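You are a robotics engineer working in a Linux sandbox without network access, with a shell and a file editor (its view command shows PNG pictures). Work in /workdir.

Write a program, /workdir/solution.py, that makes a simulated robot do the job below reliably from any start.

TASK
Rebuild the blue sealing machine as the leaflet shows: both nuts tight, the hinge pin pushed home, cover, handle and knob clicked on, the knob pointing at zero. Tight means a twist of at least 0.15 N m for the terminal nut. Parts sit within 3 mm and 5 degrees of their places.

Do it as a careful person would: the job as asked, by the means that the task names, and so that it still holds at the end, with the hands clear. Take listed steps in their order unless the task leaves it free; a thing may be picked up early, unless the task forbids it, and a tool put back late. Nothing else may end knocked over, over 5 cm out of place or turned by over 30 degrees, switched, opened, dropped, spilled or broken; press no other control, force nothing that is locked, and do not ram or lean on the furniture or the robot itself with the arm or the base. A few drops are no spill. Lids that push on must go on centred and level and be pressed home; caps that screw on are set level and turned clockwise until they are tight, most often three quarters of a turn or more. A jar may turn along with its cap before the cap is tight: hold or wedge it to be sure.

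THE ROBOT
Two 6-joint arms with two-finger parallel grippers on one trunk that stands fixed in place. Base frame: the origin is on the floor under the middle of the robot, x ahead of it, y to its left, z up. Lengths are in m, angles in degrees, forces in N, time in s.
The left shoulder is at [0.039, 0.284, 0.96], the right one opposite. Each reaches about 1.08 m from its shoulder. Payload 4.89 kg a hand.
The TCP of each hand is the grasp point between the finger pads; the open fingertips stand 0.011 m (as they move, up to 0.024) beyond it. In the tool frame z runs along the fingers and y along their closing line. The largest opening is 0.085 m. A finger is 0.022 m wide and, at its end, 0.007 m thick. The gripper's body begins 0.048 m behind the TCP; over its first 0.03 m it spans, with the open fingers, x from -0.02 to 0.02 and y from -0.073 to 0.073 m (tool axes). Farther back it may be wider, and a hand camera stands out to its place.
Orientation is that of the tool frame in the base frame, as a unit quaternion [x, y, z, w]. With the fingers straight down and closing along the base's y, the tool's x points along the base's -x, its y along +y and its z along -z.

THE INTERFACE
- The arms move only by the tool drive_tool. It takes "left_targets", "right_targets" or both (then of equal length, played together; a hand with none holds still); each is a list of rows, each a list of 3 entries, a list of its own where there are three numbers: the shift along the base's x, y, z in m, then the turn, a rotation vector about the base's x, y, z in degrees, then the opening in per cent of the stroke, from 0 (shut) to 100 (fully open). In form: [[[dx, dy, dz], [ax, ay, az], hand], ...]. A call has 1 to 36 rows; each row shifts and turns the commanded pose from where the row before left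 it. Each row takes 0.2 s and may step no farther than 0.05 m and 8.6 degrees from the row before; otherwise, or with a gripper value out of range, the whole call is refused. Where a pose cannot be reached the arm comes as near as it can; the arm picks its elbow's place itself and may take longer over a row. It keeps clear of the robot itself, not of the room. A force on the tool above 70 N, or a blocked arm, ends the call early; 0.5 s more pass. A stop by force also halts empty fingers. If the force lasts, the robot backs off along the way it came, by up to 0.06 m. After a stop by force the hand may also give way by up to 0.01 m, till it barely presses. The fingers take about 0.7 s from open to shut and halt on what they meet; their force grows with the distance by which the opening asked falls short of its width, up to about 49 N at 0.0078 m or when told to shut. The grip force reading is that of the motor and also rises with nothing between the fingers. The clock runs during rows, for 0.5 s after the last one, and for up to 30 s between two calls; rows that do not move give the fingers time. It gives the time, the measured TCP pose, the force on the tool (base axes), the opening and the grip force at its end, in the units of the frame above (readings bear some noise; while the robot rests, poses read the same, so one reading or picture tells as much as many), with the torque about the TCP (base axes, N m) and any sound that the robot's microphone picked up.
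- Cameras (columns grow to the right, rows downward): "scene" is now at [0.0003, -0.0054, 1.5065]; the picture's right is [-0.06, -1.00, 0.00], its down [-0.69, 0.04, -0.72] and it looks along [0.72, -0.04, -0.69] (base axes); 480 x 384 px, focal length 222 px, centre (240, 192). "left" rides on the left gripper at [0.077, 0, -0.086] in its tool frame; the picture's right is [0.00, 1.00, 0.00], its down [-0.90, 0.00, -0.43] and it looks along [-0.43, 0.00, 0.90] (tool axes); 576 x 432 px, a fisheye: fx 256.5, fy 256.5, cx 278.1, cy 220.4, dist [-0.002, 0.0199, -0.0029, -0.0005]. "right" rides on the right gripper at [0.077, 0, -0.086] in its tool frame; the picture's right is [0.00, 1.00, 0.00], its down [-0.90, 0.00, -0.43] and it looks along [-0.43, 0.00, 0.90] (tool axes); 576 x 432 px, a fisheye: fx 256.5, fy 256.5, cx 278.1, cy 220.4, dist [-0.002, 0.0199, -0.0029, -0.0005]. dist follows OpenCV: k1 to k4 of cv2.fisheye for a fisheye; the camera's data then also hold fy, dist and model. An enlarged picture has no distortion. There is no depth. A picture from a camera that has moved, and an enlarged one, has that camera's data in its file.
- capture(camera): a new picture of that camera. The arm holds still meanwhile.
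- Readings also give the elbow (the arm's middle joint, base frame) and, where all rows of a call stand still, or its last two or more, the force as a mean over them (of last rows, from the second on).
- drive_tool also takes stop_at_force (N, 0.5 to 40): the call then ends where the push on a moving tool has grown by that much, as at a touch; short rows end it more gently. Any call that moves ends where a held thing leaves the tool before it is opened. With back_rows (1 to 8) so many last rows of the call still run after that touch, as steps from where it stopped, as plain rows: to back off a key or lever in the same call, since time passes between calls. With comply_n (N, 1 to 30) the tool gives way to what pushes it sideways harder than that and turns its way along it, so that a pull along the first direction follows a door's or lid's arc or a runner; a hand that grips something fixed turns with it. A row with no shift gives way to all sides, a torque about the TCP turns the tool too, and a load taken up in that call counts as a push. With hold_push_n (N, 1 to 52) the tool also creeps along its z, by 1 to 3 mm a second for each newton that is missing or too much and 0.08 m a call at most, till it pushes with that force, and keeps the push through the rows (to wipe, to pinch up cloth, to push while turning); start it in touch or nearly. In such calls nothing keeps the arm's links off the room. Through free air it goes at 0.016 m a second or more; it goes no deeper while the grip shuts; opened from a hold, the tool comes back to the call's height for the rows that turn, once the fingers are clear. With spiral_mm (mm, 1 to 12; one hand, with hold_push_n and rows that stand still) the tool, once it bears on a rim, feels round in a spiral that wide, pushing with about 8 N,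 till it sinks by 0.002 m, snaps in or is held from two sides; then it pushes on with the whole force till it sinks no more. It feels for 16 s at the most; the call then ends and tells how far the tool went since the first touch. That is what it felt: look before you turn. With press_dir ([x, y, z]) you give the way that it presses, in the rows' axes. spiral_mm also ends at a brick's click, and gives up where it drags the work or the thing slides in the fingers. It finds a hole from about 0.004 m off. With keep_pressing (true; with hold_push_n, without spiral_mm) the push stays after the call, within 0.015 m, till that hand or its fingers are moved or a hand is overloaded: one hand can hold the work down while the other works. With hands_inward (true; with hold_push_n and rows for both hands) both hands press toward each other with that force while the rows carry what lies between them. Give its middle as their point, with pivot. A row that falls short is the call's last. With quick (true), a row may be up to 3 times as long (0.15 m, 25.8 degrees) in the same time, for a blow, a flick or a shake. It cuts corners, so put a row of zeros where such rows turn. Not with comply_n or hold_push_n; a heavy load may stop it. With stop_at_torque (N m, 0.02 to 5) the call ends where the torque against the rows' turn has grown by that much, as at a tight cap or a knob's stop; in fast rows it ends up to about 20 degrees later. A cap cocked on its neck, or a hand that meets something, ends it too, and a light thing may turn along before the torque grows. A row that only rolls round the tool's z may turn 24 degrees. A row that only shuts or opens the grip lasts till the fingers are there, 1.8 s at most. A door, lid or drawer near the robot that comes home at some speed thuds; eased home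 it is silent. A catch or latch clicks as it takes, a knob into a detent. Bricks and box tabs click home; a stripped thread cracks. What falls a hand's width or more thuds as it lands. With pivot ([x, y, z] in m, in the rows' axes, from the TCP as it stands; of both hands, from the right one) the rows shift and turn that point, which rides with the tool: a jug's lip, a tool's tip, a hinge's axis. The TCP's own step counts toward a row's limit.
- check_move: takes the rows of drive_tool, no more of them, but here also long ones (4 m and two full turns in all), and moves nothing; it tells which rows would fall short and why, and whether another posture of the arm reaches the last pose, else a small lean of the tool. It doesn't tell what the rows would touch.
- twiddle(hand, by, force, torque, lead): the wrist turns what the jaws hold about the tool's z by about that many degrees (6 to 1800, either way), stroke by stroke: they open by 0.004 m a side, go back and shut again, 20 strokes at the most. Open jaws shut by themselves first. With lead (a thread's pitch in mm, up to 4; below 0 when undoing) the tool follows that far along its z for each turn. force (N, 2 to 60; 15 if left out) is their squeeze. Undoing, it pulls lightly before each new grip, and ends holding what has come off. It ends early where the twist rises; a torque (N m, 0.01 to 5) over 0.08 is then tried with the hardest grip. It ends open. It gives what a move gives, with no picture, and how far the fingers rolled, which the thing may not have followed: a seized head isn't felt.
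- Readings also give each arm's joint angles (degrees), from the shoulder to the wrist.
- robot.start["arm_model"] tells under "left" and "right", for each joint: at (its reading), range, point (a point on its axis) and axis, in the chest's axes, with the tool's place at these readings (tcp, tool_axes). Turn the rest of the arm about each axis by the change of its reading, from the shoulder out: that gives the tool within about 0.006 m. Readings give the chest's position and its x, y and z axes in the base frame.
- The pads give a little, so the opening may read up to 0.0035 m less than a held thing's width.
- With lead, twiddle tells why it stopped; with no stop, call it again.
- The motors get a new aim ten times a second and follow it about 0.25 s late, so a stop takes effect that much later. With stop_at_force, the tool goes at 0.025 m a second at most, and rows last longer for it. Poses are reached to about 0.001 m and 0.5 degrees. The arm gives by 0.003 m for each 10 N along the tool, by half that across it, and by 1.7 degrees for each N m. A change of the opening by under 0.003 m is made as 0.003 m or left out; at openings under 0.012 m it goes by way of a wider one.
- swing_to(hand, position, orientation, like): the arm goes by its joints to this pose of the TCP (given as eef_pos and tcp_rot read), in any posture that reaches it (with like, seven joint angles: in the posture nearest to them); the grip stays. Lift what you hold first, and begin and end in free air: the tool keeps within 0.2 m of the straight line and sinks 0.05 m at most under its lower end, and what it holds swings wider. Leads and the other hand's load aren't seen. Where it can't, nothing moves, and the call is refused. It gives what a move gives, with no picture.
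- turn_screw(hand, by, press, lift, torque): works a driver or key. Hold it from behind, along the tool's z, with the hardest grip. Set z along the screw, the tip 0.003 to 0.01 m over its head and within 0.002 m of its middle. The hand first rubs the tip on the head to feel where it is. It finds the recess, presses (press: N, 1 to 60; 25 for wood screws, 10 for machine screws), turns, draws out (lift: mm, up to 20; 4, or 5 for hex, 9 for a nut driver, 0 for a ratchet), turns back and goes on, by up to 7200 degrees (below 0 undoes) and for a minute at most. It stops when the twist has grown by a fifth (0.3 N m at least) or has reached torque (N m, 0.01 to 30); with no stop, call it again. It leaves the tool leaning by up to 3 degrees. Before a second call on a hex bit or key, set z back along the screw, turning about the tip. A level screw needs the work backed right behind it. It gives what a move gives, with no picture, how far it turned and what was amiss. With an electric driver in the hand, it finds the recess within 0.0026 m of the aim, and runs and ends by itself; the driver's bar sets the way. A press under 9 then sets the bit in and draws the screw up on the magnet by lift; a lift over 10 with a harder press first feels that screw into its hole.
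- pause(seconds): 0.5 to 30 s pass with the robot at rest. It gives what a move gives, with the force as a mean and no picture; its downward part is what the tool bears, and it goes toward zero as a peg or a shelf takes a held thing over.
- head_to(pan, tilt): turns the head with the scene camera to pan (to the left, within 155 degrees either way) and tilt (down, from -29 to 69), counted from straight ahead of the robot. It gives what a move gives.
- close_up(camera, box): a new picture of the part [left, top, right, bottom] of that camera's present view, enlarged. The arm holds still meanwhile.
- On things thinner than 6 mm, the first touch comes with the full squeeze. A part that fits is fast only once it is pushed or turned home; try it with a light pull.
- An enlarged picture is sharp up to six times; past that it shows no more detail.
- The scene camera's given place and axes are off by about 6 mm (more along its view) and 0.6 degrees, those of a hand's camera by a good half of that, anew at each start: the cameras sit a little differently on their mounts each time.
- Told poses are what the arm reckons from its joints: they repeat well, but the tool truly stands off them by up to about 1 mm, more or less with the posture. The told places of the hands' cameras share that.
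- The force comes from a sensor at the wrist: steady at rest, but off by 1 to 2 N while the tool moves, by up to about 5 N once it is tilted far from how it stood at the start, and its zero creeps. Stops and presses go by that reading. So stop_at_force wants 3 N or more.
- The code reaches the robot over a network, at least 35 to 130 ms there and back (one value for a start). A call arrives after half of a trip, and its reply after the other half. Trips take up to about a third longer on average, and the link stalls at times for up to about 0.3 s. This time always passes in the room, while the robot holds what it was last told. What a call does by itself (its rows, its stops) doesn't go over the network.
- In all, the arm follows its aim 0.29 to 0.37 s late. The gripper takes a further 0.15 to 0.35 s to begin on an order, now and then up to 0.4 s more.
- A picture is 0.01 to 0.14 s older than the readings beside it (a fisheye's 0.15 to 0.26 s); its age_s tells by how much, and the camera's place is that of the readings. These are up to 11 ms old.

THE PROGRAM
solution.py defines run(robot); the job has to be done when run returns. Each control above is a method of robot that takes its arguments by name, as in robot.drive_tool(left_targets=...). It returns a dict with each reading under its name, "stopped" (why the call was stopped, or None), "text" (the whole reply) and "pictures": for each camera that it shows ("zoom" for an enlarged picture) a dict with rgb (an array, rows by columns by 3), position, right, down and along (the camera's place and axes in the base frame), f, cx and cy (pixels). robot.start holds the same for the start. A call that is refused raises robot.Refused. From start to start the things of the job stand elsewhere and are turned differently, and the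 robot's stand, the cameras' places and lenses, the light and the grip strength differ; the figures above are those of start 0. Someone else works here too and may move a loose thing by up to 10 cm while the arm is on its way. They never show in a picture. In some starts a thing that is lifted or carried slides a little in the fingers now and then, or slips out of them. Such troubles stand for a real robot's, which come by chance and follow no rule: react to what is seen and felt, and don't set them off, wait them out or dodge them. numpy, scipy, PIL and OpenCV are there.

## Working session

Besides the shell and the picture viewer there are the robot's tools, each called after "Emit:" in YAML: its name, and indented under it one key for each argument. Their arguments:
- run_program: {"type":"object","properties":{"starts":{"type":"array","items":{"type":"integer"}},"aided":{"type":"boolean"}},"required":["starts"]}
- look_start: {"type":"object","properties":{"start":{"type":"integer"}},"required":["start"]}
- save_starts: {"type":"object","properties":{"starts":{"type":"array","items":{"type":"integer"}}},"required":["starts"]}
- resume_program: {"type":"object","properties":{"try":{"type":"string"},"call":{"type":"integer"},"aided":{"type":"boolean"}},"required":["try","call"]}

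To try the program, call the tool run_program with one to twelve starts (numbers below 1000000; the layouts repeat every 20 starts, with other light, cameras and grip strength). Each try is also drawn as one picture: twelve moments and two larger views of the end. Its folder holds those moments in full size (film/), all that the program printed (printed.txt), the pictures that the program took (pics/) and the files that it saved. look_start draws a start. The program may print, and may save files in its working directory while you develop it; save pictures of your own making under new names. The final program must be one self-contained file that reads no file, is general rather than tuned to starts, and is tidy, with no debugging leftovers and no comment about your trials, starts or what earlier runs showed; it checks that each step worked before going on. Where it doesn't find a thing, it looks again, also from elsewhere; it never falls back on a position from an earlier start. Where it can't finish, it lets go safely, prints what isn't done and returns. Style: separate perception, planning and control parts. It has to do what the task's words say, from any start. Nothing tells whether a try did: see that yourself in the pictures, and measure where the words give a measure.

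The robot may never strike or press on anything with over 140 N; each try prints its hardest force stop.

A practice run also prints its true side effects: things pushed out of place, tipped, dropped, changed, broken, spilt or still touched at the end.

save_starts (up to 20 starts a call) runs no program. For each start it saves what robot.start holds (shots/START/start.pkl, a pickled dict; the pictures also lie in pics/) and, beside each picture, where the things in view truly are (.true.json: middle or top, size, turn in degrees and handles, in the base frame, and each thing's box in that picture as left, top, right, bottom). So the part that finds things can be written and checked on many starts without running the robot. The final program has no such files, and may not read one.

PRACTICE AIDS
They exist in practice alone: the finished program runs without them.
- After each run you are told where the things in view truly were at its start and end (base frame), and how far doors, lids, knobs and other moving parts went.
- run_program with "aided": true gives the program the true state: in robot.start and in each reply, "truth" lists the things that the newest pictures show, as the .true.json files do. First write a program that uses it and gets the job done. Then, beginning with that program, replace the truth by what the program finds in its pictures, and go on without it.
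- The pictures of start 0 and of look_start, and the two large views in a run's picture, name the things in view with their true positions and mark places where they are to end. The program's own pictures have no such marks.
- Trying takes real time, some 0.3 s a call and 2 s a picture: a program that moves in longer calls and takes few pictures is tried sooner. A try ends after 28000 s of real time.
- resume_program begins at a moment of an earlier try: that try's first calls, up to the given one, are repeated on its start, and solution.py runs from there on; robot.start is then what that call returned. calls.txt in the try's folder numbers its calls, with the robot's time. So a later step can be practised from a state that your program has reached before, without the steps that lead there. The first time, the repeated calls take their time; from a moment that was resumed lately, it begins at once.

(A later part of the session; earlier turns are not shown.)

```bash
cd /workdir && cat src/g_plan.py
```

```text
# ======================================================================
# Planning: what the arms reach, how a part is held, and the ways between
# ======================================================================

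PARKED = {"left": shift(0.34, 0.38, 1.10) @ FINGERS_DOWN, "right": shift(0.34, -0.38, 1.10) @ FINGERS_DOWN}
LEANS = (0, -10, 10, -20, 20, -30, 30, -40, 40)
SPARE_GAP = 16 * MM
LIFT = 40 * MM
HOVER = 10 * MM
NARROWEST_RELEASE = 21 * MM
WIDEST_GRIP = 70 * MM
NOTHING = np.inf, None

# Ever bolder ways to get at a part: the share of the usual clearance, the hand's tilts, and the fingers' spare gap.
BOLDNESS = ((1.0, (0,), SPARE_GAP), (0.7, (0, -7, 7), SPARE_GAP), (0.25, (0, -7, 7, -13, 13), SPARE_GAP),
            (-0.5, (0, -7, 7), SPARE_GAP / 2))


def other(hand):
    return HANDS[1 - HANDS.index(hand)]


class Kinematics:
    """Closed-form postures of one arm, with the elbow up and the wrist as at the start."""

    def __init__(self, start, hand):
        model = start["arm_model"][hand]
        points, axes = np.array(model["point"]) + start["chest position"], np.array(model["axis"])
        to_tcp = np.array(model["tcp"]) + start["chest position"] - points[5]
        self.base, self.side = points[0], -axes[0][2]
        self.upper, self.fore = (np.linalg.norm(np.cross(points[b] - points[a], axes[1])) for a, b in ((1, 3), (3, 4)))
        self.offset = (points[5] - self.base) @ axes[1]
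        self.neck, self.hand = abs(to_tcp @ axes[5]), abs(to_tcp @ axes[6])
        self.limits = np.delete(np.array(model["range"]), 2, axis=0)

    def solve(self, tools):
        """The joint angles for tool poses (nan beyond reach), and points along the wrist and the forearm."""
        along = tools[:, :3, 2]
        wrist = tools[:, :3, 3] - self.hand * along - self.base
        radius = np.maximum(np.hypot(wrist[:, 0], wrist[:, 1]), 0.2)
        pan = np.arctan2(wrist[:, 1], wrist[:, 0]) - np.arcsin(self.offset / radius)
        ahead = np.c_[np.cos(pan), np.sin(pan), 0 * pan]
        across = np.cross(Z, ahead)
        neck = unit(np.cross(along, across))
        end = wrist - self.neck * neck
        out, up = (end * ahead).sum(1), end[:, 2]
        cosine = (out ** 2 + up ** 2 - self.upper ** 2 - self.fore ** 2) / (2 * self.upper * self.fore)
        elbow = np.arccos(np.where(np.abs(cosine) < 1, cosine, np.nan))
        lift = np.arctan2(out, up) - np.arctan2(self.fore * np.sin(elbow), self.upper + self.fore * cosine)
        pitch = lift + elbow + np.pi / 2 - np.arctan2((neck * ahead).sum(1), neck[:, 2])
        swing = np.arccos(-self.side * (along * across).sum(1))
        roll = self.side * np.arctan2(-(tools[:, :3, 1] * neck).sum(1), -(tools[:, :3, 0] * neck).sum(1))
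        middle = self.upper * (np.sin(lift)[:, None] * ahead + np.cos(lift)[:, None] * Z)
        bend = end - self.offset * across
        links = np.stack([wrist, end, bend, 0.75 * bend + 0.25 * middle, (bend + middle) / 2], 1) + self.base
        return np.degrees(np.c_[-self.side * pan, lift, elbow, pitch, swing, roll]), np.nan_to_num(links)

    def strain(self, angles):
        """How poor postures are: stretched or near a joint's end. It is infinite for those not to be taken."""
        room = np.minimum(angles - self.limits[:, 0], self.limits[:, 1] - angles).min(1)
        elbow = angles[:, 2]
        cost = (np.maximum(50 - elbow, 0) / 16) ** 2 + (np.maximum(25 - room, 0) / 15) ** 2
        return np.where((room > 5) & (elbow > 15) & (elbow < 150), cost, np.inf)


def clearance(centres, radii, solids):
    """For each set of spheres, the least gap to the solids, counted up to 5 cm."""
    gaps = np.full(centres.shape[:2], 0.05)
    for solid in solids:
        near = np.linalg.norm(centres - solid.at[:3, 3], axis=-1) < np.linalg.norm(solid.half) + radii + 0.05
        if near.any():
            gaps[near] = np.minimum(gaps[near], solid.distance(centres[near]) - np.broadcast_to(radii, near.shape)[near])
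    return gaps.min(1)


def spheres_at(tools, spheres):
    return spheres[:, :3] @ tools[:, :3, :3].transpose(0, 2, 1) + tools[:, None, :3, 3]


def frame_points(solids):
    """Spheres of no size along the edges of the box round the solids."""
    corners = corners_of(solids)
    low, high = corners.min(0), corners.max(0)
    points = grid(*(np.linspace(a, b, int((b - a) / (15 * MM)) + 2) for a, b in zip(low, high)))
    return np.c_[points, np.zeros(len(points))]


@dataclass
class Hold:
    """A hand on a part, with poses in the part's frame.

    anchor stands upright between the pads. tool is the tool's pose once the part lies against
    both pads, and pick its pose while they close, which may be tilted to gain reach.
    """
    hand: str
    width: float
    anchor: np.ndarray
    tool: np.ndarray
    pick: np.ndarray
    cost: float
    spare: float = SPARE_GAP

    @staticmethod
    def fingers(width, lean):
        """The tool's pose over an anchor, which lies between the middles of the pads' round corners."""
        return FINGERS_DOWN @ turn(Y, lean) @ shift(z=5.3 * MM - fingertip(width))

    @classmethod
    def of(cls, hand, grip, yaw, place, lean, tilt, spare):
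        dip = np.abs(np.sin(np.radians((lean, tilt)))) * (5.7, grip.width / 2 + 10)
        anchor, fingers = spot(*place, grip.floor + 5.3 + dip.sum()) @ turn(Z, yaw), cls.fingers(grip.width * MM, lean)
        cost = grip.cost + (lean / 20) ** 2 + abs(tilt) / 3 + np.linalg.norm(np.subtract(place, grip.spots[0])) / 30
        return cls(hand, grip.width * MM, anchor, anchor @ fingers, anchor @ turn(X, tilt) @ fingers, cost, spare)

    @classmethod
    def for_turning(cls, part, before, after, spare):
        """The holds with which a part can be taken in one attitude, and left a quarter turn on in another."""
        up, next_up, corners = before[2, :3], after[2, :3], corners_of(part.solids)
        size, across = np.ptp(corners, axis=0), np.cross(up, next_up)
        width, holds = size @ np.abs(across), []
        middle = corners.mean(0) + sum(max(11.7 * MM - size @ np.abs(side) / 2, 0) * side for side in (up, next_up))
        for hand, side, lean in itertools.product(HANDS, SIDES, (30, 38, 45, 52, 60)):
            anchor = pose(middle, np.c_[side * next_up, side * across, up])
            tool = anchor @ cls.fingers(width, side * lean)
            holds.append(cls(hand, width, anchor, tool, tool, 0.0, spare))
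        return holds if MM < width < WIDEST_GRIP and size @ np.abs(next_up) < 0.13 else []

    def turned(self, yaw):
        by = turn(Z, yaw)
        return replace(self, anchor=by @ self.anchor, tool=by @ self.tool, pick=by @ self.pick)

    @property
    def open_gap(self):
        return min(self.width + self.spare, FULL_GAP)

    @property
    def release_gap(self):
        return float(np.clip(self.width + SPARE_GAP / 2, NARROWEST_RELEASE, FULL_GAP))


@dataclass
class Transfer:
    """A part taken with a hold, and brought to a stage or, with none, to its seat.

    It counts as turned by first where it lies, and by alike where it is left. For a part that lies
    flat, the fingertips have to feel for the ground.
    """
    hold: Hold
    first: np.ndarray
    alike: np.ndarray
    stage: np.ndarray = None
    flat: bool = False


class Planner:
    """Chooses holds and ways that the arms can take without meeting anything."""

    def __init__(self, start, world):
        self.world = world
        self.arms = {hand: Kinematics(start, hand) for hand in HANDS}

    def surroundings(self, hand):
        """The solids that no task brings the hand near to."""
        idle = box((-120, 120), (-120, 120), (-330, 20), "black").placed(PARKED[other(hand)])
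        return [idle] + ([] if self.world.leaflet is None else placed(LEAFLET + WALL, self.world.leaflet))

    def costs(self, hand, tools, gap, but=None, care=1.0):
        """How poor each tool pose is; infinite where it is beyond reach or the hand would meet something."""
        world, arm = self.world, self.arms[hand]
        angles, links = arm.solve(tools)
        costs = arm.strain(angles)
        good = np.flatnonzero(np.isfinite(costs))
        spheres = hand_spheres(gap)
        centres, radii, afar = spheres_at(tools[good], spheres), spheres[:, 3], self.surroundings(hand)
        room = np.min([clearance(centres, radii, world.lying(but)) / (4 * MM), clearance(centres, radii, afar) / (12 * MM),
                       clearance(links[good], 0.06, afar) / (20 * MM)], axis=0)
        free = ((room > care) & (clearance(centres, radii, world.machine(but)) > 0)
                & ((centres[..., 2] - radii).min(1) > world.table))
        costs[good] = np.where(free, costs[good] + 5 * np.maximum(1 - room, 0) + self.risk(centres, radii), np.inf)
        return costs

    def landings(self, part, hold, poses, care=1.0):
        """How poor it is to come down with a hold on a part, for each of its poses."""
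        tools = np.reshape(poses, (-1, 4, 4)) @ hold.tool
        return hold.cost + np.max([self.costs(hold.hand, moved(tools, rise * Z), hold.open_gap, part.name, care)
                                   for rise in (0, LIFT / 2, LIFT)], axis=0)

    def risk(self, centres, radii):
        """The cost of coming near things that are not modelled: clutter, and whatever stands in line with the leaflet."""
        face = self.world.leaflet @ LEAFLET[0].at
        behind = np.maximum(((centres - face[:3, 3]) @ face[:3, 1] + radii).max(1), 0)
        low = centres[..., 2] - radii < self.world.table + 55 * MM
        near = np.zeros(low.shape, bool)
        if len(self.world.clutter):
            near[low] = cKDTree(self.world.clutter[:, :2]).query(centres[low][:, :2])[0] < (low * radii)[low] + 6 * MM
        return behind / (60 * MM) + 2.0 * near.any(1)

    @staticmethod
    def holds(grips, hand, tilts=(0,), spare=SPARE_GAP):
        return [Hold.of(hand, grip, yaw, place, lean, tilt, spare) for grip in grips for yaw in grip.yaws
                for place in grip.spots for lean in LEANS if abs(lean) <= grip.lean for tilt in tilts]

    def rate(self, part, holds, stations, care, picking=False):
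        """For each hold of one hand: its least cost for the part to pass these poses, and the turn that gives it."""
        costs = np.zeros((len(holds), len(part.alike)))
        for width in {hold.width for hold in holds}:
            rows = [row for row, hold in enumerate(holds) if hold.width == width]
            tools = np.array([alike @ (holds[row].pick if picking else holds[row].tool)
                              for row in rows for alike in part.alike])
            worst = np.zeros(len(tools))
            for at, spare in stations:
                live = np.isfinite(worst)
                gap = min(width + spare, FULL_GAP)
                worst[live] = np.maximum(worst[live], self.costs(holds[0].hand, at @ tools[live], gap, part.name, care))
            costs[rows] = worst.reshape(len(rows), -1)
        costs += [0 if alike[2, 2] > 0.999 else 0.05 * apart(pose(), alike)[1] for alike in part.alike]
        return costs.min(1), costs.argmin(1)

    def on_table(self, part, holds, at, care, picking=True):
        stations = [(moved(at, rise * Z), holds[0].spare) for rise in (0, LIFT / 2, LIFT)]
        return self.rate(part, holds, stations, care, picking)

    def at_seat(self, part, holds, care):
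        stations = [(self.poised(part, 0), SPARE_GAP / 2), (moved(self.world.seat(part), LIFT * Z), SPARE_GAP)]
        stations += [(self.poised(part, back), 0) for back in (part.depth * MM / 2, part.depth * MM + HOVER)]
        return self.rate(part, holds, stations, care)

    def way(self, part):
        return self.world.seat(part)[:3, :3] @ part.way

    def poised(self, part, back):
        """The part's pose on its way in, so far before the way's end."""
        return moved(self.world.seat(part) @ part.poise, -back * self.way(part))

    def transfer(self, part, shunned=()):
        """The best next move for a loose part, or None. Holds like the shunned ones are put last."""
        def stigma(hold):
            return 3 * sum(hold.hand == bad.hand and np.allclose(hold.anchor, bad.anchor) for bad in shunned)

        source = self.world.loose[part.name]
        source = moved(source, max(self.world.table - corners_of(placed(part.solids, source))[:, 2].min(), 0) * Z)
        for boldness in BOLDNESS:
            for options in [self.rightings] if part.wrongness(source) else [self.fittings, self.returns]:
                cost, plan = min(options(part, source, stigma, *boldness), key=lambda option: option[0], default=NOTHING)
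                if np.isfinite(cost):
                    return plan
        return None

    def fittings(self, part, source, stigma, care, tilts, spare):
        """Moves of an upright part to its seat or, if those are poor, to a stage; each with its cost."""
        options, ratings = [], {}
        for hand in HANDS:
            holds = self.holds(part.grips, hand, tilts, spare)
            own = np.array([hold.cost + stigma(hold) for hold in holds])
            (taking, first), (fitting, last) = self.on_table(part, holds, source, care), self.at_seat(part, holds, care)
            ratings[hand] = holds, own + taking, first, own + fitting
            best = np.argmin(own + taking + fitting)
            options.append(((own + taking + fitting)[best], Transfer(holds[best], part.alike[first[best]], part.alike[last[best]])))
        in_reach = any(np.isfinite(rating[1]).any() for rating in ratings.values())
        if in_reach and min(cost for cost, _ in options) > (99 if part.rest else 9):
            options += self.stagings(part, ratings, care)
        return options

    def stagings(self, part, ratings, care):
        """Moves of a part to stages, each with the cost of both legs."""
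        for stage in self.stages(part, UPRIGHT, part.period(UPRIGHT)):
            there = {hand: self.on_table(part, ratings[hand][0], stage, care, picking=False) for hand in HANDS}
            onward = min((there[hand][0] + ratings[hand][3]).min() for hand in HANDS)
            for hand, (holds, taking, first, _) in ratings.items():
                best = np.argmin(taking + there[hand][0])
                plan = Transfer(holds[best], part.alike[first[best]], part.alike[there[hand][1][best]], stage)
                yield 4 + taking[best] + there[hand][0][best] + onward, plan

    def rightings(self, part, source, stigma, care, _, spare):
        """Moves that give a fallen part a quarter turn toward upright, each with its cost."""
        before = part.attitude(source)
        turns = np.array([turn(Z, yaw) for yaw in ALL_ROUND] if part.period(before) == 1 else ONE_WAY)
        for after in SIDES_UP:
            holds = Hold.for_turning(part, before, after, spare) if part.wrongness(after) < part.wrongness(before) else []
            stages = holds and self.stages(part, after)
            if stages:
                onward = np.min([5 + self.landings(part, hold, stages, care)
                                 for hold in Hold.for_turning(part, after, UPRIGHT, spare)] or [0], axis=0)
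                for hold in holds:
                    taking, leaving = self.landings(part, hold, source @ turns, care), self.landings(part, hold, stages, care) + onward
                    yield (stigma(hold) + taking.min() + leaving.min(),
                           Transfer(hold, turns[taking.argmin()], pose(), stages[leaving.argmin()]))

    def returns(self, part, source, stigma, care, _, spare):
        """Moves of the fallen strip back to its rest, each with its cost."""
        if part.solids is STRIP and part.name in self.world.rests:
            stage = self.world.rests[part.name] @ spot(0, 0, part.raised)
            for hold in (hold for hand in HANDS for hold in self.holds([BY_A_LUG], hand, spare=spare)):
                taking, *leaving = self.landings(part, hold, [source] + [stage @ alike for alike in part.alike], care)
                yield stigma(hold) + taking + min(leaving), Transfer(hold, pose(), part.alike[np.argmin(leaving)], stage, True)

    def stages(self, part, attitude, period=360):
        """Poses in which a part can be left on the table in an attitude."""
        poses = np.array([pose(place) @ turn(Z, yaw) @ part.lie(attitude)
                          for place in self.free_places(part) for yaw in range(0, period, 30)])
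        return list(poses[clearance(spheres_at(poses, frame_points(part.solids)), 0.0, self.others(part)) > 15 * MM])

    def others(self, part):
        return self.world.standing() + self.world.lying(but=part.name)

    def free_places(self, part, count=4):
        """Bare places that are on the table for certain, as they lie between things that were found on it."""
        world = self.world
        rim = cv2.convexHull(np.array(world.trodden)[:, :2].astype(np.float32))
        points = cells_round(world.body[:3, 3], 0.45, 15 * MM).reshape(-1, 3)
        points = points[[cv2.pointPolygonTest(rim, (float(x), float(y)), False) > 0 for x, y, _ in points]]
        room = clearance(points[:, None] + 8 * MM * Z, 0.0, self.others(part))
        if len(world.clutter):
            room = np.minimum(room, cKDTree(world.clutter[:, :2]).query(points[:, :2])[0])
        stretch = np.max([np.linalg.norm(points - arm.base, axis=1) for arm in self.arms.values()], axis=0)
        places = []
        for point in points[np.argsort(stretch - 8 * room)]:
            if len(places) < count and all(np.linalg.norm(point - place) > 50 * MM for place in places):
                places.append(point)
        return places

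    def stroke(self, part):
        """The hold for turning a round part on its seat, and the widest clockwise turn that it can make; or None."""
        seat, step, options = self.world.seat(part), ALL_ROUND[1], []
        for hold in (hold for hand in HANDS for hold in self.holds([replace(part.grips[0], yaws=(0,))], hand)):
            tools = np.array([seat @ turn(Z, -yaw) @ hold.tool for yaw in ALL_ROUND])
            costs = np.maximum(self.costs(hold.hand, tools, hold.release_gap, part.name),
                               self.costs(hold.hand, moved(tools, LIFT * Z), hold.open_gap, part.name))
            rolls = self.arms[hold.hand].solve(tools)[0][:, 5]
            for first, count in itertools.product(range(len(tools)), range(3, 9)):
                run = (first + np.arange(count + 1)) % len(tools)
                if np.abs(np.diff(rolls[run])).max() < 90:
                    options.append((hold.cost + costs[run].max() + 16 / count, first, count, hold))
        cost, first, count, hold = min(options, key=lambda option: option[0], default=(np.inf, 0, 0, None))
        return (hold.turned(-first * step), count * step) if cost < np.inf else None

    def hold_on_seat(self, part, grips):
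        """The best hold of given kinds on a part that is in the machine, or None."""
        options = [(self.landings(part, hold, self.world.seat(part))[0], hold)
                   for hand in HANDS for hold in self.holds(grips, hand)]
        return min([NOTHING] + options, key=lambda option: option[0])[1]

    def overlook(self, point, heights, asides=(0,)):
        """A hand, or None, and the poses side by side from which its camera looks down on a point."""
        choices = grid(heights, range(0, 360, 30), (0, -15, 15, 30))
        tools = np.array([pose(point + height * Z) @ turn(Z, yaw) @ FINGERS_DOWN @ turn(Y, lean) @ shift(x=-0.05)
                          for height, yaw, lean in choices])
        costs = np.max([[self.costs(hand, tools @ shift(y=aside), FULL_GAP, care=2.0) for hand in HANDS]
                        for aside in asides], axis=0) + (choices[:, 2] / 20) ** 2
        hand, best = np.unravel_index(costs.argmin(), costs.shape)
        return (HANDS[hand], *(tools[best] @ shift(y=aside) for aside in asides)) if costs.min() < np.inf else (None,)

    def raised(self, hand, at, height):
        """A pose lifted to a height, and drawn toward the shoulder as far as the arm needs."""
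        arm, top = self.arms[hand], moved(at, max(height - at[2, 3], 0) * Z)
        tools = np.array([moved(top, back * unit((arm.base - at[:3, 3]) * (X + Y))) for back in np.arange(0, 0.12, 0.01)])
        return tools[np.argmax(arm.solve(tools)[0][:, 2] > 14)]

    def lift_off(self, hand, start, gap, load, but):
        """Poses that take a load off the table, slanting away from the table's edges as far as there is room."""
        world, arm = self.world, self.arms[hand]
        back = world.leaflet[:3, 1]
        inward = back * np.clip((world.body - start)[:3, 3] @ back / 3, -LIFT, LIFT)
        spheres = np.concatenate([hand_spheres(gap), frame_points(load)])
        solids = self.surroundings(hand) + world.machine(but) + world.lying(but)
        for share in () if but in world.rests else (1, 0.7, 0.4):
            tools = np.array([moved(start, rise * LIFT * Z + share * drift * inward)
                              for rise, drift in ((0, 0), (0.25, 0), (0.5, 0.5), (0.75, 0.8), (1, 1))])
            gaps = clearance(spheres_at(tools, spheres), spheres[:, 3], solids)
            if gaps[2:].min() > 8 * MM and np.isfinite(arm.strain(arm.solve(tools)[0])).all():
                return list(tools[1:])
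        return straight(start, self.raised(hand, start, start[2, 3] + LIFT))

    def route(self, hand, start, goal, gap, load=(), but=None):
        """Poses from start to goal: up, across and down again, as low as there is room. load is what the tool holds."""
        world, arm, bare = self.world, self.arms[hand], hand_spheres(gap)
        spheres = np.concatenate([bare] + ([frame_points(load)] if load else []))
        solids = self.surroundings(hand) + ([] if world.body is None else world.machine(but) + world.lying(but))
        floor = 0.0 if world.body is None else world.table
        for margin, height, inward, extra in itertools.product(
                (15 * MM, 5 * MM), np.arange(0.05, 0.4, 0.025), (0, 0.1, 0.2), (0, -360, 360)):
            first, last = (self.raised(hand, at, floor + height) for at in (start, goal))
            across = swung(first, last, inward, extra)
            if across is None:
                continue
            tools = np.array([start] + straight(start, first) + across + straight(last, goal))
            angles, links = arm.solve(tools)
            room = np.minimum(angles - arm.limits[:, 0], arm.limits[:, 1] - angles)[1:]
            if not (room.min() > 1 and angles[1:, 2].min() > 6 and np.abs(np.diff(angles[1:], axis=0)).max() < 40):
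                continue
            centres = spheres_at(np.array([first] + across), spheres)
            if (min(clearance(centres, spheres[:, 3], solids).min(), clearance(links, 0.06, solids).min()) < margin
                    or (centres[..., 2] - spheres[:, 3]).min() < floor + 2 * margin):
                continue
            gaps = clearance(spheres_at(tools, bare), bare[:, 3], solids)
            if gaps.min() > min(gaps[0], gaps[-1], 5 * MM) - MM:
                return straight(start, first, 30 * MM) + [first] + across[2::3] + [last] + straight(last, goal, 30 * MM)
        return None


def straight(start, goal, stride=12 * MM):
    """The poses along a straight move, without its start."""
    distance, angle = apart(start, goal)
    count = int(max(distance / stride, angle / 8)) + 1
    return [between(start, goal, (k + 1) / count) for k in range(count)]


def swung(start, goal, inward, extra):
    """Fine poses from start to goal, bowed toward the robot by inward, with extra degrees of turn; None if too long."""
    tilts, yaws = [], []
    for at in (start, goal):
        axis = np.cross(-Z, at[:3, 2])
        tilts.append(unit(axis) * np.arctan2(np.linalg.norm(axis), -at[2, 2]))
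        yaws.append(heading(nudge(np.r_[0, 0, 0, -tilts[-1]]) @ at @ FINGERS_DOWN))
    spin, line = wrap(yaws[1] - yaws[0]) + extra, goal[:3, 3] - start[:3, 3]
    if abs(spin) > 360:
        return None
    bow = -inward * unit((start[:3, 3] + line / 2) * (X + Y))
    turning = abs(spin) + np.degrees(np.linalg.norm(tilts[1] - tilts[0]))
    count = 3 * (int(max((np.linalg.norm(line) + 4 * inward) / (40 * MM), turning / 8)) + 1)
    return [nudge(np.r_[start[:3, 3] + share * line + 4 * share * (1 - share) * bow, tilts[0] + share * (tilts[1] - tilts[0])])
            @ turn(Z, yaws[0] + share * spin) @ FINGERS_DOWN for share in np.arange(1, count + 1) / count]
```

```bash
cd /workdir && cat src/e_find.py src/f_eyes.py
```

```text
# ======================================================================
# Perception: the search for things on the table
# ======================================================================

# Each paint against the bare table: the logarithms of lightness, of red to green and of blue to green.
PAINTS = {
    "blue": (-0.3, -0.48, 0.47), "white": (0.3, 0, 0), "cream": (0.25, 0.04, -0.09), "tan": (-0.38, 0.28, -0.35),
    "black": (-1.05, 0, 0), "red": (-0.45, 1.1, -0.15), "brass": (-0.35, 0.23, -0.95), "steel": (-0.1, 0, 0),
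    "hole": (-0.8, 0, 0),
}
BACKDROPS = ("blue", "tan")
CHART_HEIGHT = 10 * MM
ON_TABLE = spread((15, 15, 2), (0.2, 0.2, 10))


def cells_round(centre, radius, cell):
    steps = np.arange(-round(radius / cell), round(radius / cell) + 1) * cell
    return centre + np.stack(np.meshgrid(steps, steps, [0.0], indexing="ij"), -1)[:, :, 0]


def telling(tints):
    """Tints scaled by how much they tell: light shade tells nothing, and what is brighter than the table much."""
    lightness = 2.2 * np.maximum(tints[..., :1], 0) + 1.2 * np.minimum(tints[..., :1] + 0.25, 0)
    return np.concatenate([lightness, 1.6 * tints[..., 1:]], -1).astype(np.float32)


def bare_table(tints, seen, cell):
    """The table's own tint at each cell: one hue all over, and a lightness that varies slowly."""
    hue = np.zeros(2)
    for width in (0.25, 0.12, 0.06):
        plain = seen & (np.linalg.norm(tints[..., 1:] - hue, axis=-1) < width)
        hue = np.median(tints[plain][:, 1:], axis=0) if plain.any() else hue
    lightness, counted = tints[..., 0], plain
    for width in (0.4, 0.3, 0.5):
        total, share = (cv2.GaussianBlur((values * counted).astype(np.float32), (0, 0), 0.035 / cell)
                        for values in (lightness, 1.0))
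        local = np.where(share > 1e-3, total / np.maximum(share, 1e-3), lightness)
        counted = plain & (np.abs(lightness - local) < width)
    filled = np.clip(40 * np.where(counted, lightness, local), 0, 255).round().astype(np.uint8)
    local = cv2.medianBlur(filled, 2 * int(0.035 / cell) + 1) / 40
    return np.dstack([local, np.broadcast_to(hue, local.shape + (2,))])


class Chart:
    """Pictures from one place, laid flat over the table, in tints that are nought where it is bare or hidden."""

    def __init__(self, views, centre, radius, cell=3.5 * MM):
        self.views, self.centre, self.cell, self.eye = views, centre, cell, views[0].eye
        self.cells = cells_round(centre + CHART_HEIGHT * Z, radius, cell)
        light = np.zeros(self.cells.shape, np.float32)
        self.seen = np.zeros(light.shape[:2], bool)
        for view in views:
            pixels = view.project(self.cells)
            inside = view.shows(pixels)
            blur = max(0.3 * cell / view.pixel_size(centre), 0.5)
            light[inside] = sample(cv2.GaussianBlur(view.rgb, (0, 0), blur), pixels)[inside]
            self.seen |= inside
        self.seen &= ~self.covered(views[0].blinds, 1, 0)
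        red, green, blue = np.log(light + 8).transpose(2, 0, 1)
        tints = np.dstack([(red + green + blue) / 3, red - green, blue - green])
        self.tints = telling(tints - bare_table(tints, self.seen, cell)) * self.seen[..., None]

    def covered(self, solids, widening=3, beyond=1.0):
        """In which cells the solids show, if they stand no farther than this beyond them."""
        sight = self.cells[::2, ::2] + self.cell / 2 * (X + Y) - self.eye
        depth = cast(solids, self.eye, unit(sight.reshape(-1, 3)))[0].reshape(sight.shape[:2])
        hit = depth < np.linalg.norm(sight, axis=-1) + beyond
        hit = np.kron(hit, np.ones((2, 2), np.uint8))[:len(self.cells), :len(self.cells)]
        return cv2.dilate(hit, np.ones((widening, widening))) > 0

    def unexplained(self, known):
        """The tints without the known solids. What lies on a blue or tan one stays, where its hue is another."""
        explained = self.covered([solid for solid in known if solid.paint not in BACKDROPS])
        for paint in BACKDROPS:
            hue = unit(PAINTS[paint][1:])
            along, aside = self.tints[..., 1:] @ hue, self.tints[..., 1:] @ (hue[1], -hue[0])
            alike = (along > 0.15) & (np.abs(aside) < 0.1 + 0.3 * along)
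            explained |= alike & self.covered([solid for solid in known if solid.paint == paint], 5)
        return self.tints * ~explained[..., None]

    def stamp(self, solids, at, middle):
        """How a shape would look in the cells round a middle, and the cells that it and a rim of table take."""
        shape = placed([solid for solid in solids if np.median(solid.half) > self.cell / 2], at)
        corners = corners_of(shape) - self.eye
        shadow = self.eye + corners * (middle[2] - self.eye[2]) / corners[:, 2:]
        cells = cells_round(middle, min(np.abs(shadow - middle).max(), 0.3) + 4 * self.cell, self.cell)
        _, index, faces = cast(shape, self.eye, unit(cells.reshape(-1, 3) - self.eye))
        tints = np.array([PAINTS[solid.paint] for solid in shape] + [(0, 0, 0)], np.float32)[index]
        tints[:, 0] -= np.where(index >= 0, 0.5 * (1 - np.abs(faces[:, 2])), 0)
        taken = cv2.dilate((index >= 0).reshape(cells.shape[:2]).astype(np.float32), np.ones((7, 7)))
        return telling(cv2.GaussianBlur(tints.reshape(cells.shape), (0, 0), 0.6)), taken

    def shares(self, tints, solids, at):
        """For each cell, the share of a shape's tints that is found when it is shifted from its own cell to there."""
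        stamp, taken = self.stamp(solids, at, self.cells[self.cell_of(at)])
        padded = cv2.copyMakeBorder(tints, *[len(stamp) // 2] * 4, cv2.BORDER_CONSTANT)
        if stamp[..., 0].sum() > 0:
            padded[..., 0] = np.maximum(padded[..., 0], 0)
        stamp[..., 0] -= taken * stamp[..., 0].sum() / taken.sum()
        squares, glare = (cv2.matchTemplate(values, taken, cv2.TM_CCORR) for values in ((padded ** 2).sum(2), padded[..., 0]))
        found, sought = squares - glare ** 2 / taken.sum(), (stamp ** 2).sum()
        common = cv2.matchTemplate(padded, stamp, cv2.TM_CCORR)
        gain = np.clip(common / sought, 1, 2)
        return 1 - (found - 2 * gain * common + gain ** 2 * sought) / np.maximum(gain ** 2 * sought, 0.7 * found)

    def cell_of(self, at):
        index = np.round((at[:2, 3] - self.cells[0, 0, :2]) / self.cell).astype(int)
        return tuple(np.clip(index, 0, len(self.cells) - 1))

    def likely_places(self, tints, solids, yaws, count):
        """The poses at which a shape explains the tints best."""
        shares = np.array([self.shares(tints, solids, pose(self.centre) @ turn(Z, yaw)) for yaw in yaws])
        best, places = shares.max(0), []
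        while len(places) < count and best.max() > 0.1:
            row, column = np.unravel_index(best.argmax(), best.shape)
            cell = self.cells[row, column]
            places.append(pose(cell - CHART_HEIGHT * Z) @ turn(Z, yaws[shares[:, row, column].argmax()]))
            near = apply(inverse(places[-1]), self.cells)[..., :2]
            best[(np.abs(near) < np.abs(corners_of(solids)[:, :2]).max(0) + 8 * MM).all(-1)] = -np.inf
        return places

    def finds(self, tints, solids, period, count):
        """Yield places where a shape may stand, each as its merit, the support of its edges and its pose.

        period is the turn after which the shape looks the same again.
        """
        size = np.abs(corners_of(solids)[:, :2]).max()
        small = size < 15 * MM
        step = 40 if small else np.degrees(2.5 * self.cell / size)
        shifts, grain = (3.5 * self.cell / MM,) * 2 + (0,), 0.6 * self.cell / MM
        for at in self.likely_places(tints, solids, [0] if small else np.arange(0, period, step), count):
            corners = apply(at, corners_of(solids))
            sights = [(view, solids) for view in self.views if view.shows(view.project(corners)).any()]
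            if sights:
                fit = max((locate(sights, at @ turn(Z, yaw), ON_TABLE, shifts, (0, 0, 0.7 * step), grain)
                           for yaw in range(0, period, step if small else 180)), key=lambda fit: fit.support)
                yield fit.support + self.shares(tints, solids, fit.at)[self.cell_of(fit.at)], fit.support, level(fit.at)

    def seek(self, solids, period, known=(), least=1.15):
        """The pose of a shape that stands among the known solids, if one has the least merit; else None."""
        best, best_merit = None, least
        for merit, support, at in self.finds(self.tints * ~self.covered(known)[..., None], solids, period, 8):
            if support > 0.45 and merit > best_merit:
                best, best_merit = at, merit
            if best_merit > 1.4:
                break
        return best

    def clutter(self, known):
        """The cells that show something dark or coloured which the known solids do not explain."""
        strange = (np.linalg.norm(self.tints[..., 1:], axis=-1) > 0.3) | (self.tints[..., 0] < -0.8)
        strange = cv2.erode((strange & ~self.covered(known)).astype(np.uint8), np.ones((3, 3))) > 0
        return self.cells[::3, ::3][strange[::3, ::3]]


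def fit_body(views, guess, solids=BODY, yaws=(0, 180)):
    """The body's pose, and so the table's height, from a rough guess."""
    sights, belief = [(view, solids) for view in views], spread((20, 20, 30), (0.2, 0.2, 5))
    rough = max((locate(sights, guess @ turn(Z, yaw), belief, (27, 27, 0), (0, 0, 6), grain=3, keep=4)
                 for yaw in yaws), key=lambda fit: fit.support)
    return locate(sights, rough.at, belief, (6, 6, 0), (0, 0, 2), grain=1.5)


def find_leaflet(views, body):
    """The leaflet's pose behind the body, as the robot sees it."""
    back = body if body[:3, 1] @ body[:3, 3] > 0 else body @ turn(Z, 180)
    sights = [(view.behind(placed(BODY, body)), LEAFLET[:1]) for view in views]
    belief = spread((100, 50, 2), (0.3, 0.2, 10))
    rough = locate(sights[:1], back @ spot(0, 110, 0), belief, (180, 60, 0), (0, 0, 18), grain=7, keep=10)
    return level(locate(sights, rough.at, belief, (60, 30, 0), (0, 0, 4), grain=4, keep=6).at)


@dataclass
class World:
    """What is known of the things: poses in the base frame, but those of fitted parts in the body's."""
    body: np.ndarray = None
    leaflet: np.ndarray = None
    loose: dict = field(default_factory=dict)
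    rests: dict = field(default_factory=dict)
    fitted: dict = field(default_factory=dict)
    fast: set = field(default_factory=set)
    clutter: np.ndarray = field(default_factory=lambda: np.zeros((0, 3)))
    trodden: list = field(default_factory=list)

    @property
    def table(self):
        return self.body[2, 3]

    def seat(self, part):
        return self.body @ self.fitted.get(part.carrier, pose()) @ part.seat

    def note_fitted(self, part):
        self.fitted[part.name] = inverse(self.body) @ self.seat(part)
        del self.loose[part.name]

    def assembly(self, but=None):
        """The body with the fitted parts, in its own frame. Only the body's edges count in a fit."""
        return BODY + [solid for name, at in self.fitted.items() if name != but
                       for solid in placed(PARTS[name].solids, at, 0.0)]

    def machine(self, but=None):
        return placed(self.assembly(but), self.body)

    def lying(self, but=None, but_rest=None):
        """The loose parts and the rests."""
        parts = [placed(PARTS[name].solids, at) for name, at in self.loose.items() if name != but]
        rests = [placed(PARTS[name].rest, at) for name, at in self.rests.items() if name != but_rest]
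        return [solid for solids in parts + rests for solid in solids]

    def on_rest(self, part):
        if part.name not in self.rests:
            return False
        distance, angle = apart(self.loose[part.name], self.rests[part.name] @ spot(0, 0, part.raised))
        return distance < 5 * MM and angle < 3

    def standing(self):
        """The tall things, which hide the table behind them."""
        return self.machine() + placed(LEAFLET, self.leaflet)

    def guesses(self, part, views, centre, radius):
        """Where pictures from one place hint at a lost part: a few places on the table or the deck, the likeliest first."""
        views = [view.behind(view.blinds + placed(LEAFLET, self.leaflet)) for view in views]
        known, finds = self.machine() + self.lying(), []
        table = Chart(views, np.r_[centre[:2], self.table], radius)
        deck = Chart(views, apply(self.body, DECK * MM * Z), 0.25)
        on_deck = BODY[0].placed(self.body).distance(deck.cells) < 2.5 * CHART_HEIGHT
        for chart, ground in ((table, ~table.covered(self.machine(), 1, 0)), (deck, on_deck)):
            tints = chart.unexplained(known) * ground[..., None]
            chart.views = [view.behind(view.blinds + self.machine()) for view in views]
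            for attitude in part.attitudes:
                finds += chart.finds(tints, placed(part.solids, part.lie(attitude)), part.period(attitude), 5)
        places = []
        for merit, _, at in sorted(finds, key=lambda find: -find[0]):
            if merit > 0.6 and all(apart(at, place)[0] > 30 * MM for place in places):
                places.append(at)
        return places[:4]

    def find_rest(self, part, chart):
        """Seek a part's rest alone in a chart, and note where it stands."""
        at = chart.seek(part.rest, part.period(UPRIGHT), self.lying(part.name, part.name))
        if at is not None:
            self.rests[part.name] = at

    def find(self, part, chart):
        """Seek a part in a chart, on its rest or on the bare table, and note where it lies."""
        period = 360 if part.rest is PIN_REST else 360 // len(part.alike)
        raised = spot(0, 0, part.raised)
        at = chart.seek(part.rest + placed(part.solids, raised), period, self.lying(part.name, part.name))
        if at is not None:
            self.loose[part.name] = at @ raised
            self.trodden.append(at[:3, 3])
            if part.rest:
                self.rests[part.name] = at
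        return at is not None


# ======================================================================
# Perception: the cameras
# ======================================================================

class Eyes:
    """Takes pictures, and knows how the cameras truly sit on their mounts."""

    def __init__(self, rig):
        self.rig = rig
        self.lenses = {name: View(picture) for name, picture in rig.reading["pictures"].items()}
        self.corrections = {name: pose() for name in self.lenses}
        self.mounts = {hand: inverse(rig.tool(hand)) @ self.lenses[hand].told for hand in HANDS}

    def pixels(self, name, points):
        """Where points lie in a camera's present view."""
        lens = self.lenses[name]
        told = self.rig.tool(name) @ self.mounts[name] if name in HANDS else lens.told
        return project(told @ self.corrections[name], lens.focal, lens.centre, lens.lens, points)

    def view(self, name, picture):
        blinds = placed(gripper_blinds(self.rig.gap(name)), self.rig.tool(name)) if name in HANDS else []
        return View(picture, self.corrections[name], blinds)

    def wide(self, name):
        """A whole picture of a camera."""
        picture = self.rig.call("capture", camera=name)["pictures"][name]
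        self.lenses[name] = View(picture)
        return self.view(name, picture)

    def enlarged(self, name, low, high):
        """An enlarged picture of the view between two pixels, as far as the view goes."""
        size = self.lenses[name].size
        low, high = np.clip(low, 0, size), np.clip(high, 0, size)
        half = np.maximum((high - low) / 2, size[1] / 12)
        middle = np.clip((low + high) / 2, half, size - half)
        corners = [int(round(value)) for value in np.r_[middle - half, middle + half]]
        return self.view(name, self.rig.call("close_up", camera=name, box=corners)["pictures"]["zoom"])

    def close(self, name, points):
        """An enlarged picture that takes in the points."""
        pixels = self.pixels(name, points)
        return self.enlarged(name, pixels.min(0), pixels.max(0))

    def tiles(self, centre, radius):
        """Enlarged pictures from the head that cover the table round a point."""
        pixels = self.pixels("scene", [centre + apply(turn(Z, yaw), radius * X) for yaw in ALL_ROUND])
        low, high = (np.clip(corner, 0, self.lenses["scene"].size) for corner in (pixels.min(0), pixels.max(0)))
        step = (high - low) / (3, 2)
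        return [self.enlarged("scene", low + step * (tile - 0.04), low + step * (tile + 1.04))
                for tile in grid(range(3), range(2))]

    def finger_sight(self, hand):
        """A picture of a hand's own pads, and their gap."""
        gap = self.rig.gap(hand)
        return self.close(hand, apply(self.rig.tool(hand), corners_of(finger_pads(gap), 12 * MM))), gap

    def calibrate(self, hand, shots):
        """Find from pictures of the pads where the hand's camera sits. Tells whether that worked."""
        tool = self.rig.tool(hand)

        def sights(at):
            return [(view.behind(placed(finger_links(gap), at)), finger_pads(gap)) for view, gap in shots]

        rough = locate(sights(tool), tool, spread(5, 0.6), (11, 11, 11), grain=1.2, keep=5)
        fit = fit_shape(sights(rough.at), rough.at, spread(5, 0.6), (0.8, 0.4, 0.3), tool)
        if fit.support > 0.72:
            self.correct(hand, shots[-1][0], fit.at, tool)
        return fit.support > 0.72

    def correct(self, name, view, seen, known):
        """Move a camera on its mount, so that a thing which it saw at one pose lies at the known one."""
        self.corrections[name] = inverse(view.told) @ known @ inverse(seen) @ view.camera


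# ======================================================================
# Perception: close measurements with a hand's camera
# ======================================================================

TRUSTED, SURE, CLEARLY = 0.5, 0.65, 0.08


def sights_of(views, solids, others=()):
    return [(view.behind(view.blinds + list(others)), solids) for view in views]


class Gauge:
    """Measures things that are roughly known already, and keeps the world up to date."""

    def __init__(self, eyes, world):
        self.eyes, self.world = eyes, world

    def views(self, hand, points=()):
        """The whole picture of a hand that has come to rest, and an enlarged one round each point."""
        self.eyes.rig.rest()
        return [self.eyes.wide(hand)] + [self.close(hand, point, 25 * MM) for point in points]

    def close(self, hand, point, radius):
        return self.eyes.close(hand, point + grid(*[(-radius, radius)] * 3))

    def loose(self, views, part):
        """Measure a loose part. Tells whether it lay about where it was thought to."""
        world, at = self.world, self.world.loose[part.name]
        attitude, on_rest = part.attitude(at), world.on_rest(part)
        lie = part.lie(attitude)
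        solids, lowered = placed(part.solids, lie), lie @ spot(0, 0, -part.raised)
        rest = placed(part.rest, lowered) if on_rest else []
        others = world.standing() + world.lying(part.name, part.name if on_rest else None)
        fit = locate(sights_of(views, solids + rest, others), at @ inverse(lie), spread((8, 8, 2), (0.2, 0.2, 6)),
                     (10, 10, 0), (0, 0, 4 * (part.period(attitude) > 1)), grain=1.5)
        if on_rest and fit.support > TRUSTED:
            world.rests[part.name] = fit.at @ lowered
            fit = locate(sights_of(views, solids + placed(rest, pose(), 0.0), others), fit.at,
                         spread((2, 2, 0.5), (0.2, 0.2, 1)), (0, 0, 0), grain=1.5)
        if fit.support < TRUSTED:
            return False
        marked = part.solids is KNOB and attitude is UPRIGHT
        world.loose[part.name] = self.by_mark(views[-1], fit.at @ lie) if marked else fit.at @ lie
        return True

    def tumbled(self, views, part, place, eye):
        """The fit of a part that lies anyhow, from pictures taken at two sides; or None.

        It was seen at a place on the ground from an eye, but may as well lie askew on something, nearer to that eye.
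        """
        others = self.world.standing() + self.world.lying()
        nearer = (eye - place[:3, 3]) / (eye[2] - place[2, 3])
        swerve, pitch = (np.degrees(min(length * MM / part.size, 0.45)) for length in (13, 24))
        best, most, grain = None, 0.0, 2 if part.round else 3.5
        for rise, attitude in itertools.product((0, 6, 16, 26), part.attitudes):
            lie, period = part.lie(attitude), part.period(attitude)
            sights = sights_of(views, placed(part.solids, lie), others)
            belief = spread((12, 12, 6), (10, pitch, swerve)) if rise else spread((12, 12, 1), (0.2, 0.2, swerve))
            ranges = (12, 9, 6 * (rise > 0)), (0, pitch * (rise > 0 and not part.round), swerve * (period > 1))
            at = max((locate(sights, moved(place, rise * MM * nearer) @ turn(Z, yaw), belief, *ranges, grain)
                      for yaw in range(0, period, 45 if part.round else 180)), key=lambda fit: fit.evidence).at
            singles = [locate([sight], at, spread((3, 3, 0.5), (0.2, 0.2, swerve)), (3, 3, 0),
                              (0, 0, 20 * (part.round and period > 1)), grain=1.5) for sight in sights]
            count = sum(fit.count for fit in singles)
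            fit = Fit(at @ lie, sum(fit.support * fit.count for fit in singles) / max(count, 1), count)
            self.log.append((fit, rise, fit.at))
            evidence = fit.evidence - CLEARLY * count * (rise > 0)
            if fit.support > TRUSTED and evidence > most:
                best, most = fit, evidence
        return best

    @staticmethod
    def by_mark(view, knob):
        """The knob's pose, turned to where its mark is seen."""
        turns = [turn(Z, yaw) for yaw in range(0, 360, 2)]
        marks = np.array([apply(knob @ by, grid([0], (-4, -6, -8, -9.5), [16.3]) * MM) for by in turns])
        shade = sample(view.tones(0.8), view.project(marks))[..., 0].mean(1)
        return knob @ turns[sum(np.roll(shade, k) for k in range(-4, 5)).argmin()]

    @classmethod
    def by_slope(cls, view, knob):
        """The same from an enlarged picture, and finer, by the slope of the mark's middle line."""
        knob = cls.by_mark(view, knob)
        along, across = np.linspace(-9.7, -2, 30), np.linspace(-3, 3, 61)
        points = grid(across, along, [16.3]).reshape(len(across), len(along), 3) * MM
        shade = sample(view.tones(0.8), view.project(apply(knob, points)))[..., 0]
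        dark, light = np.percentile(shade, (15, 70))
        ink = np.clip(3 * (light - shade) / max(light - dark, 1) - 1, 1e-6, 1)
        return knob @ turn(Z, -np.degrees(np.polyfit(along, across @ ink / ink.sum(0), 1)[0]))

    def held(self, views, part, hold, guess):
        """The pose of a part between the pads, where it may have slid or swung; None if it is not seen."""
        sights, best = sights_of(views, placed(part.solids, inverse(hold.anchor))), None
        for slide, swing in ((1, 1), (4, 3), (12, 12)):
            belief = spread((0.4 + 0.6 * slide, 0.3, 0.4 + 0.5 * slide), (0.2, swing, 2 if part.round else 0.4))
            fit = locate(sights, guess @ hold.anchor, belief, (slide, 0, slide), (0, swing, 0))
            if best is None or fit.support > best.support + CLEARLY:
                best = fit
            if slide > 1 and best.support > SURE:
                break
        return best.at @ inverse(hold.anchor) if best.support > TRUSTED else None

    def machine(self, views, others=(), but=None):
        """Measure the body as this hand sees it. Tells whether it stood about where it was thought to."""
        sights = sights_of(views, self.world.assembly(but), others)
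        for reach, twist, grain in ((4, 0, 1.0), (15, 3, 2.0)):
            belief = spread((reach, reach, 2.5), (0.15, 0.15, 0.3 + twist))
            fit = locate(sights, level(self.world.body), belief, (reach, reach, 2), (0, 0, twist), grain)
            if fit.support > TRUSTED:
                self.world.body = fit.at
                return True
        return False

    def fitted(self, views, part, expected, others=(), play=(2, 2, 5), twist=(0, 3, 1.5)):
        """The pose of a part in the machine, within some play (mm, degrees) of what is expected; or None."""
        sights = sights_of(views, part.solids, self.world.machine(but=part.name) + list(others))
        flat, free = (locate(sights, expected, spread(np.maximum(shifts, 0.5), np.maximum(turns, 0.2)), shifts, turns)
                      for shifts, turns in ((np.multiply(play, X + Y), np.multiply(twist, Z)), (play, twist)))
        fit = flat if flat.support > max(free.support - 2 * CLEARLY, TRUSTED) else free
        return fit.at if fit.support > TRUSTED else None
```

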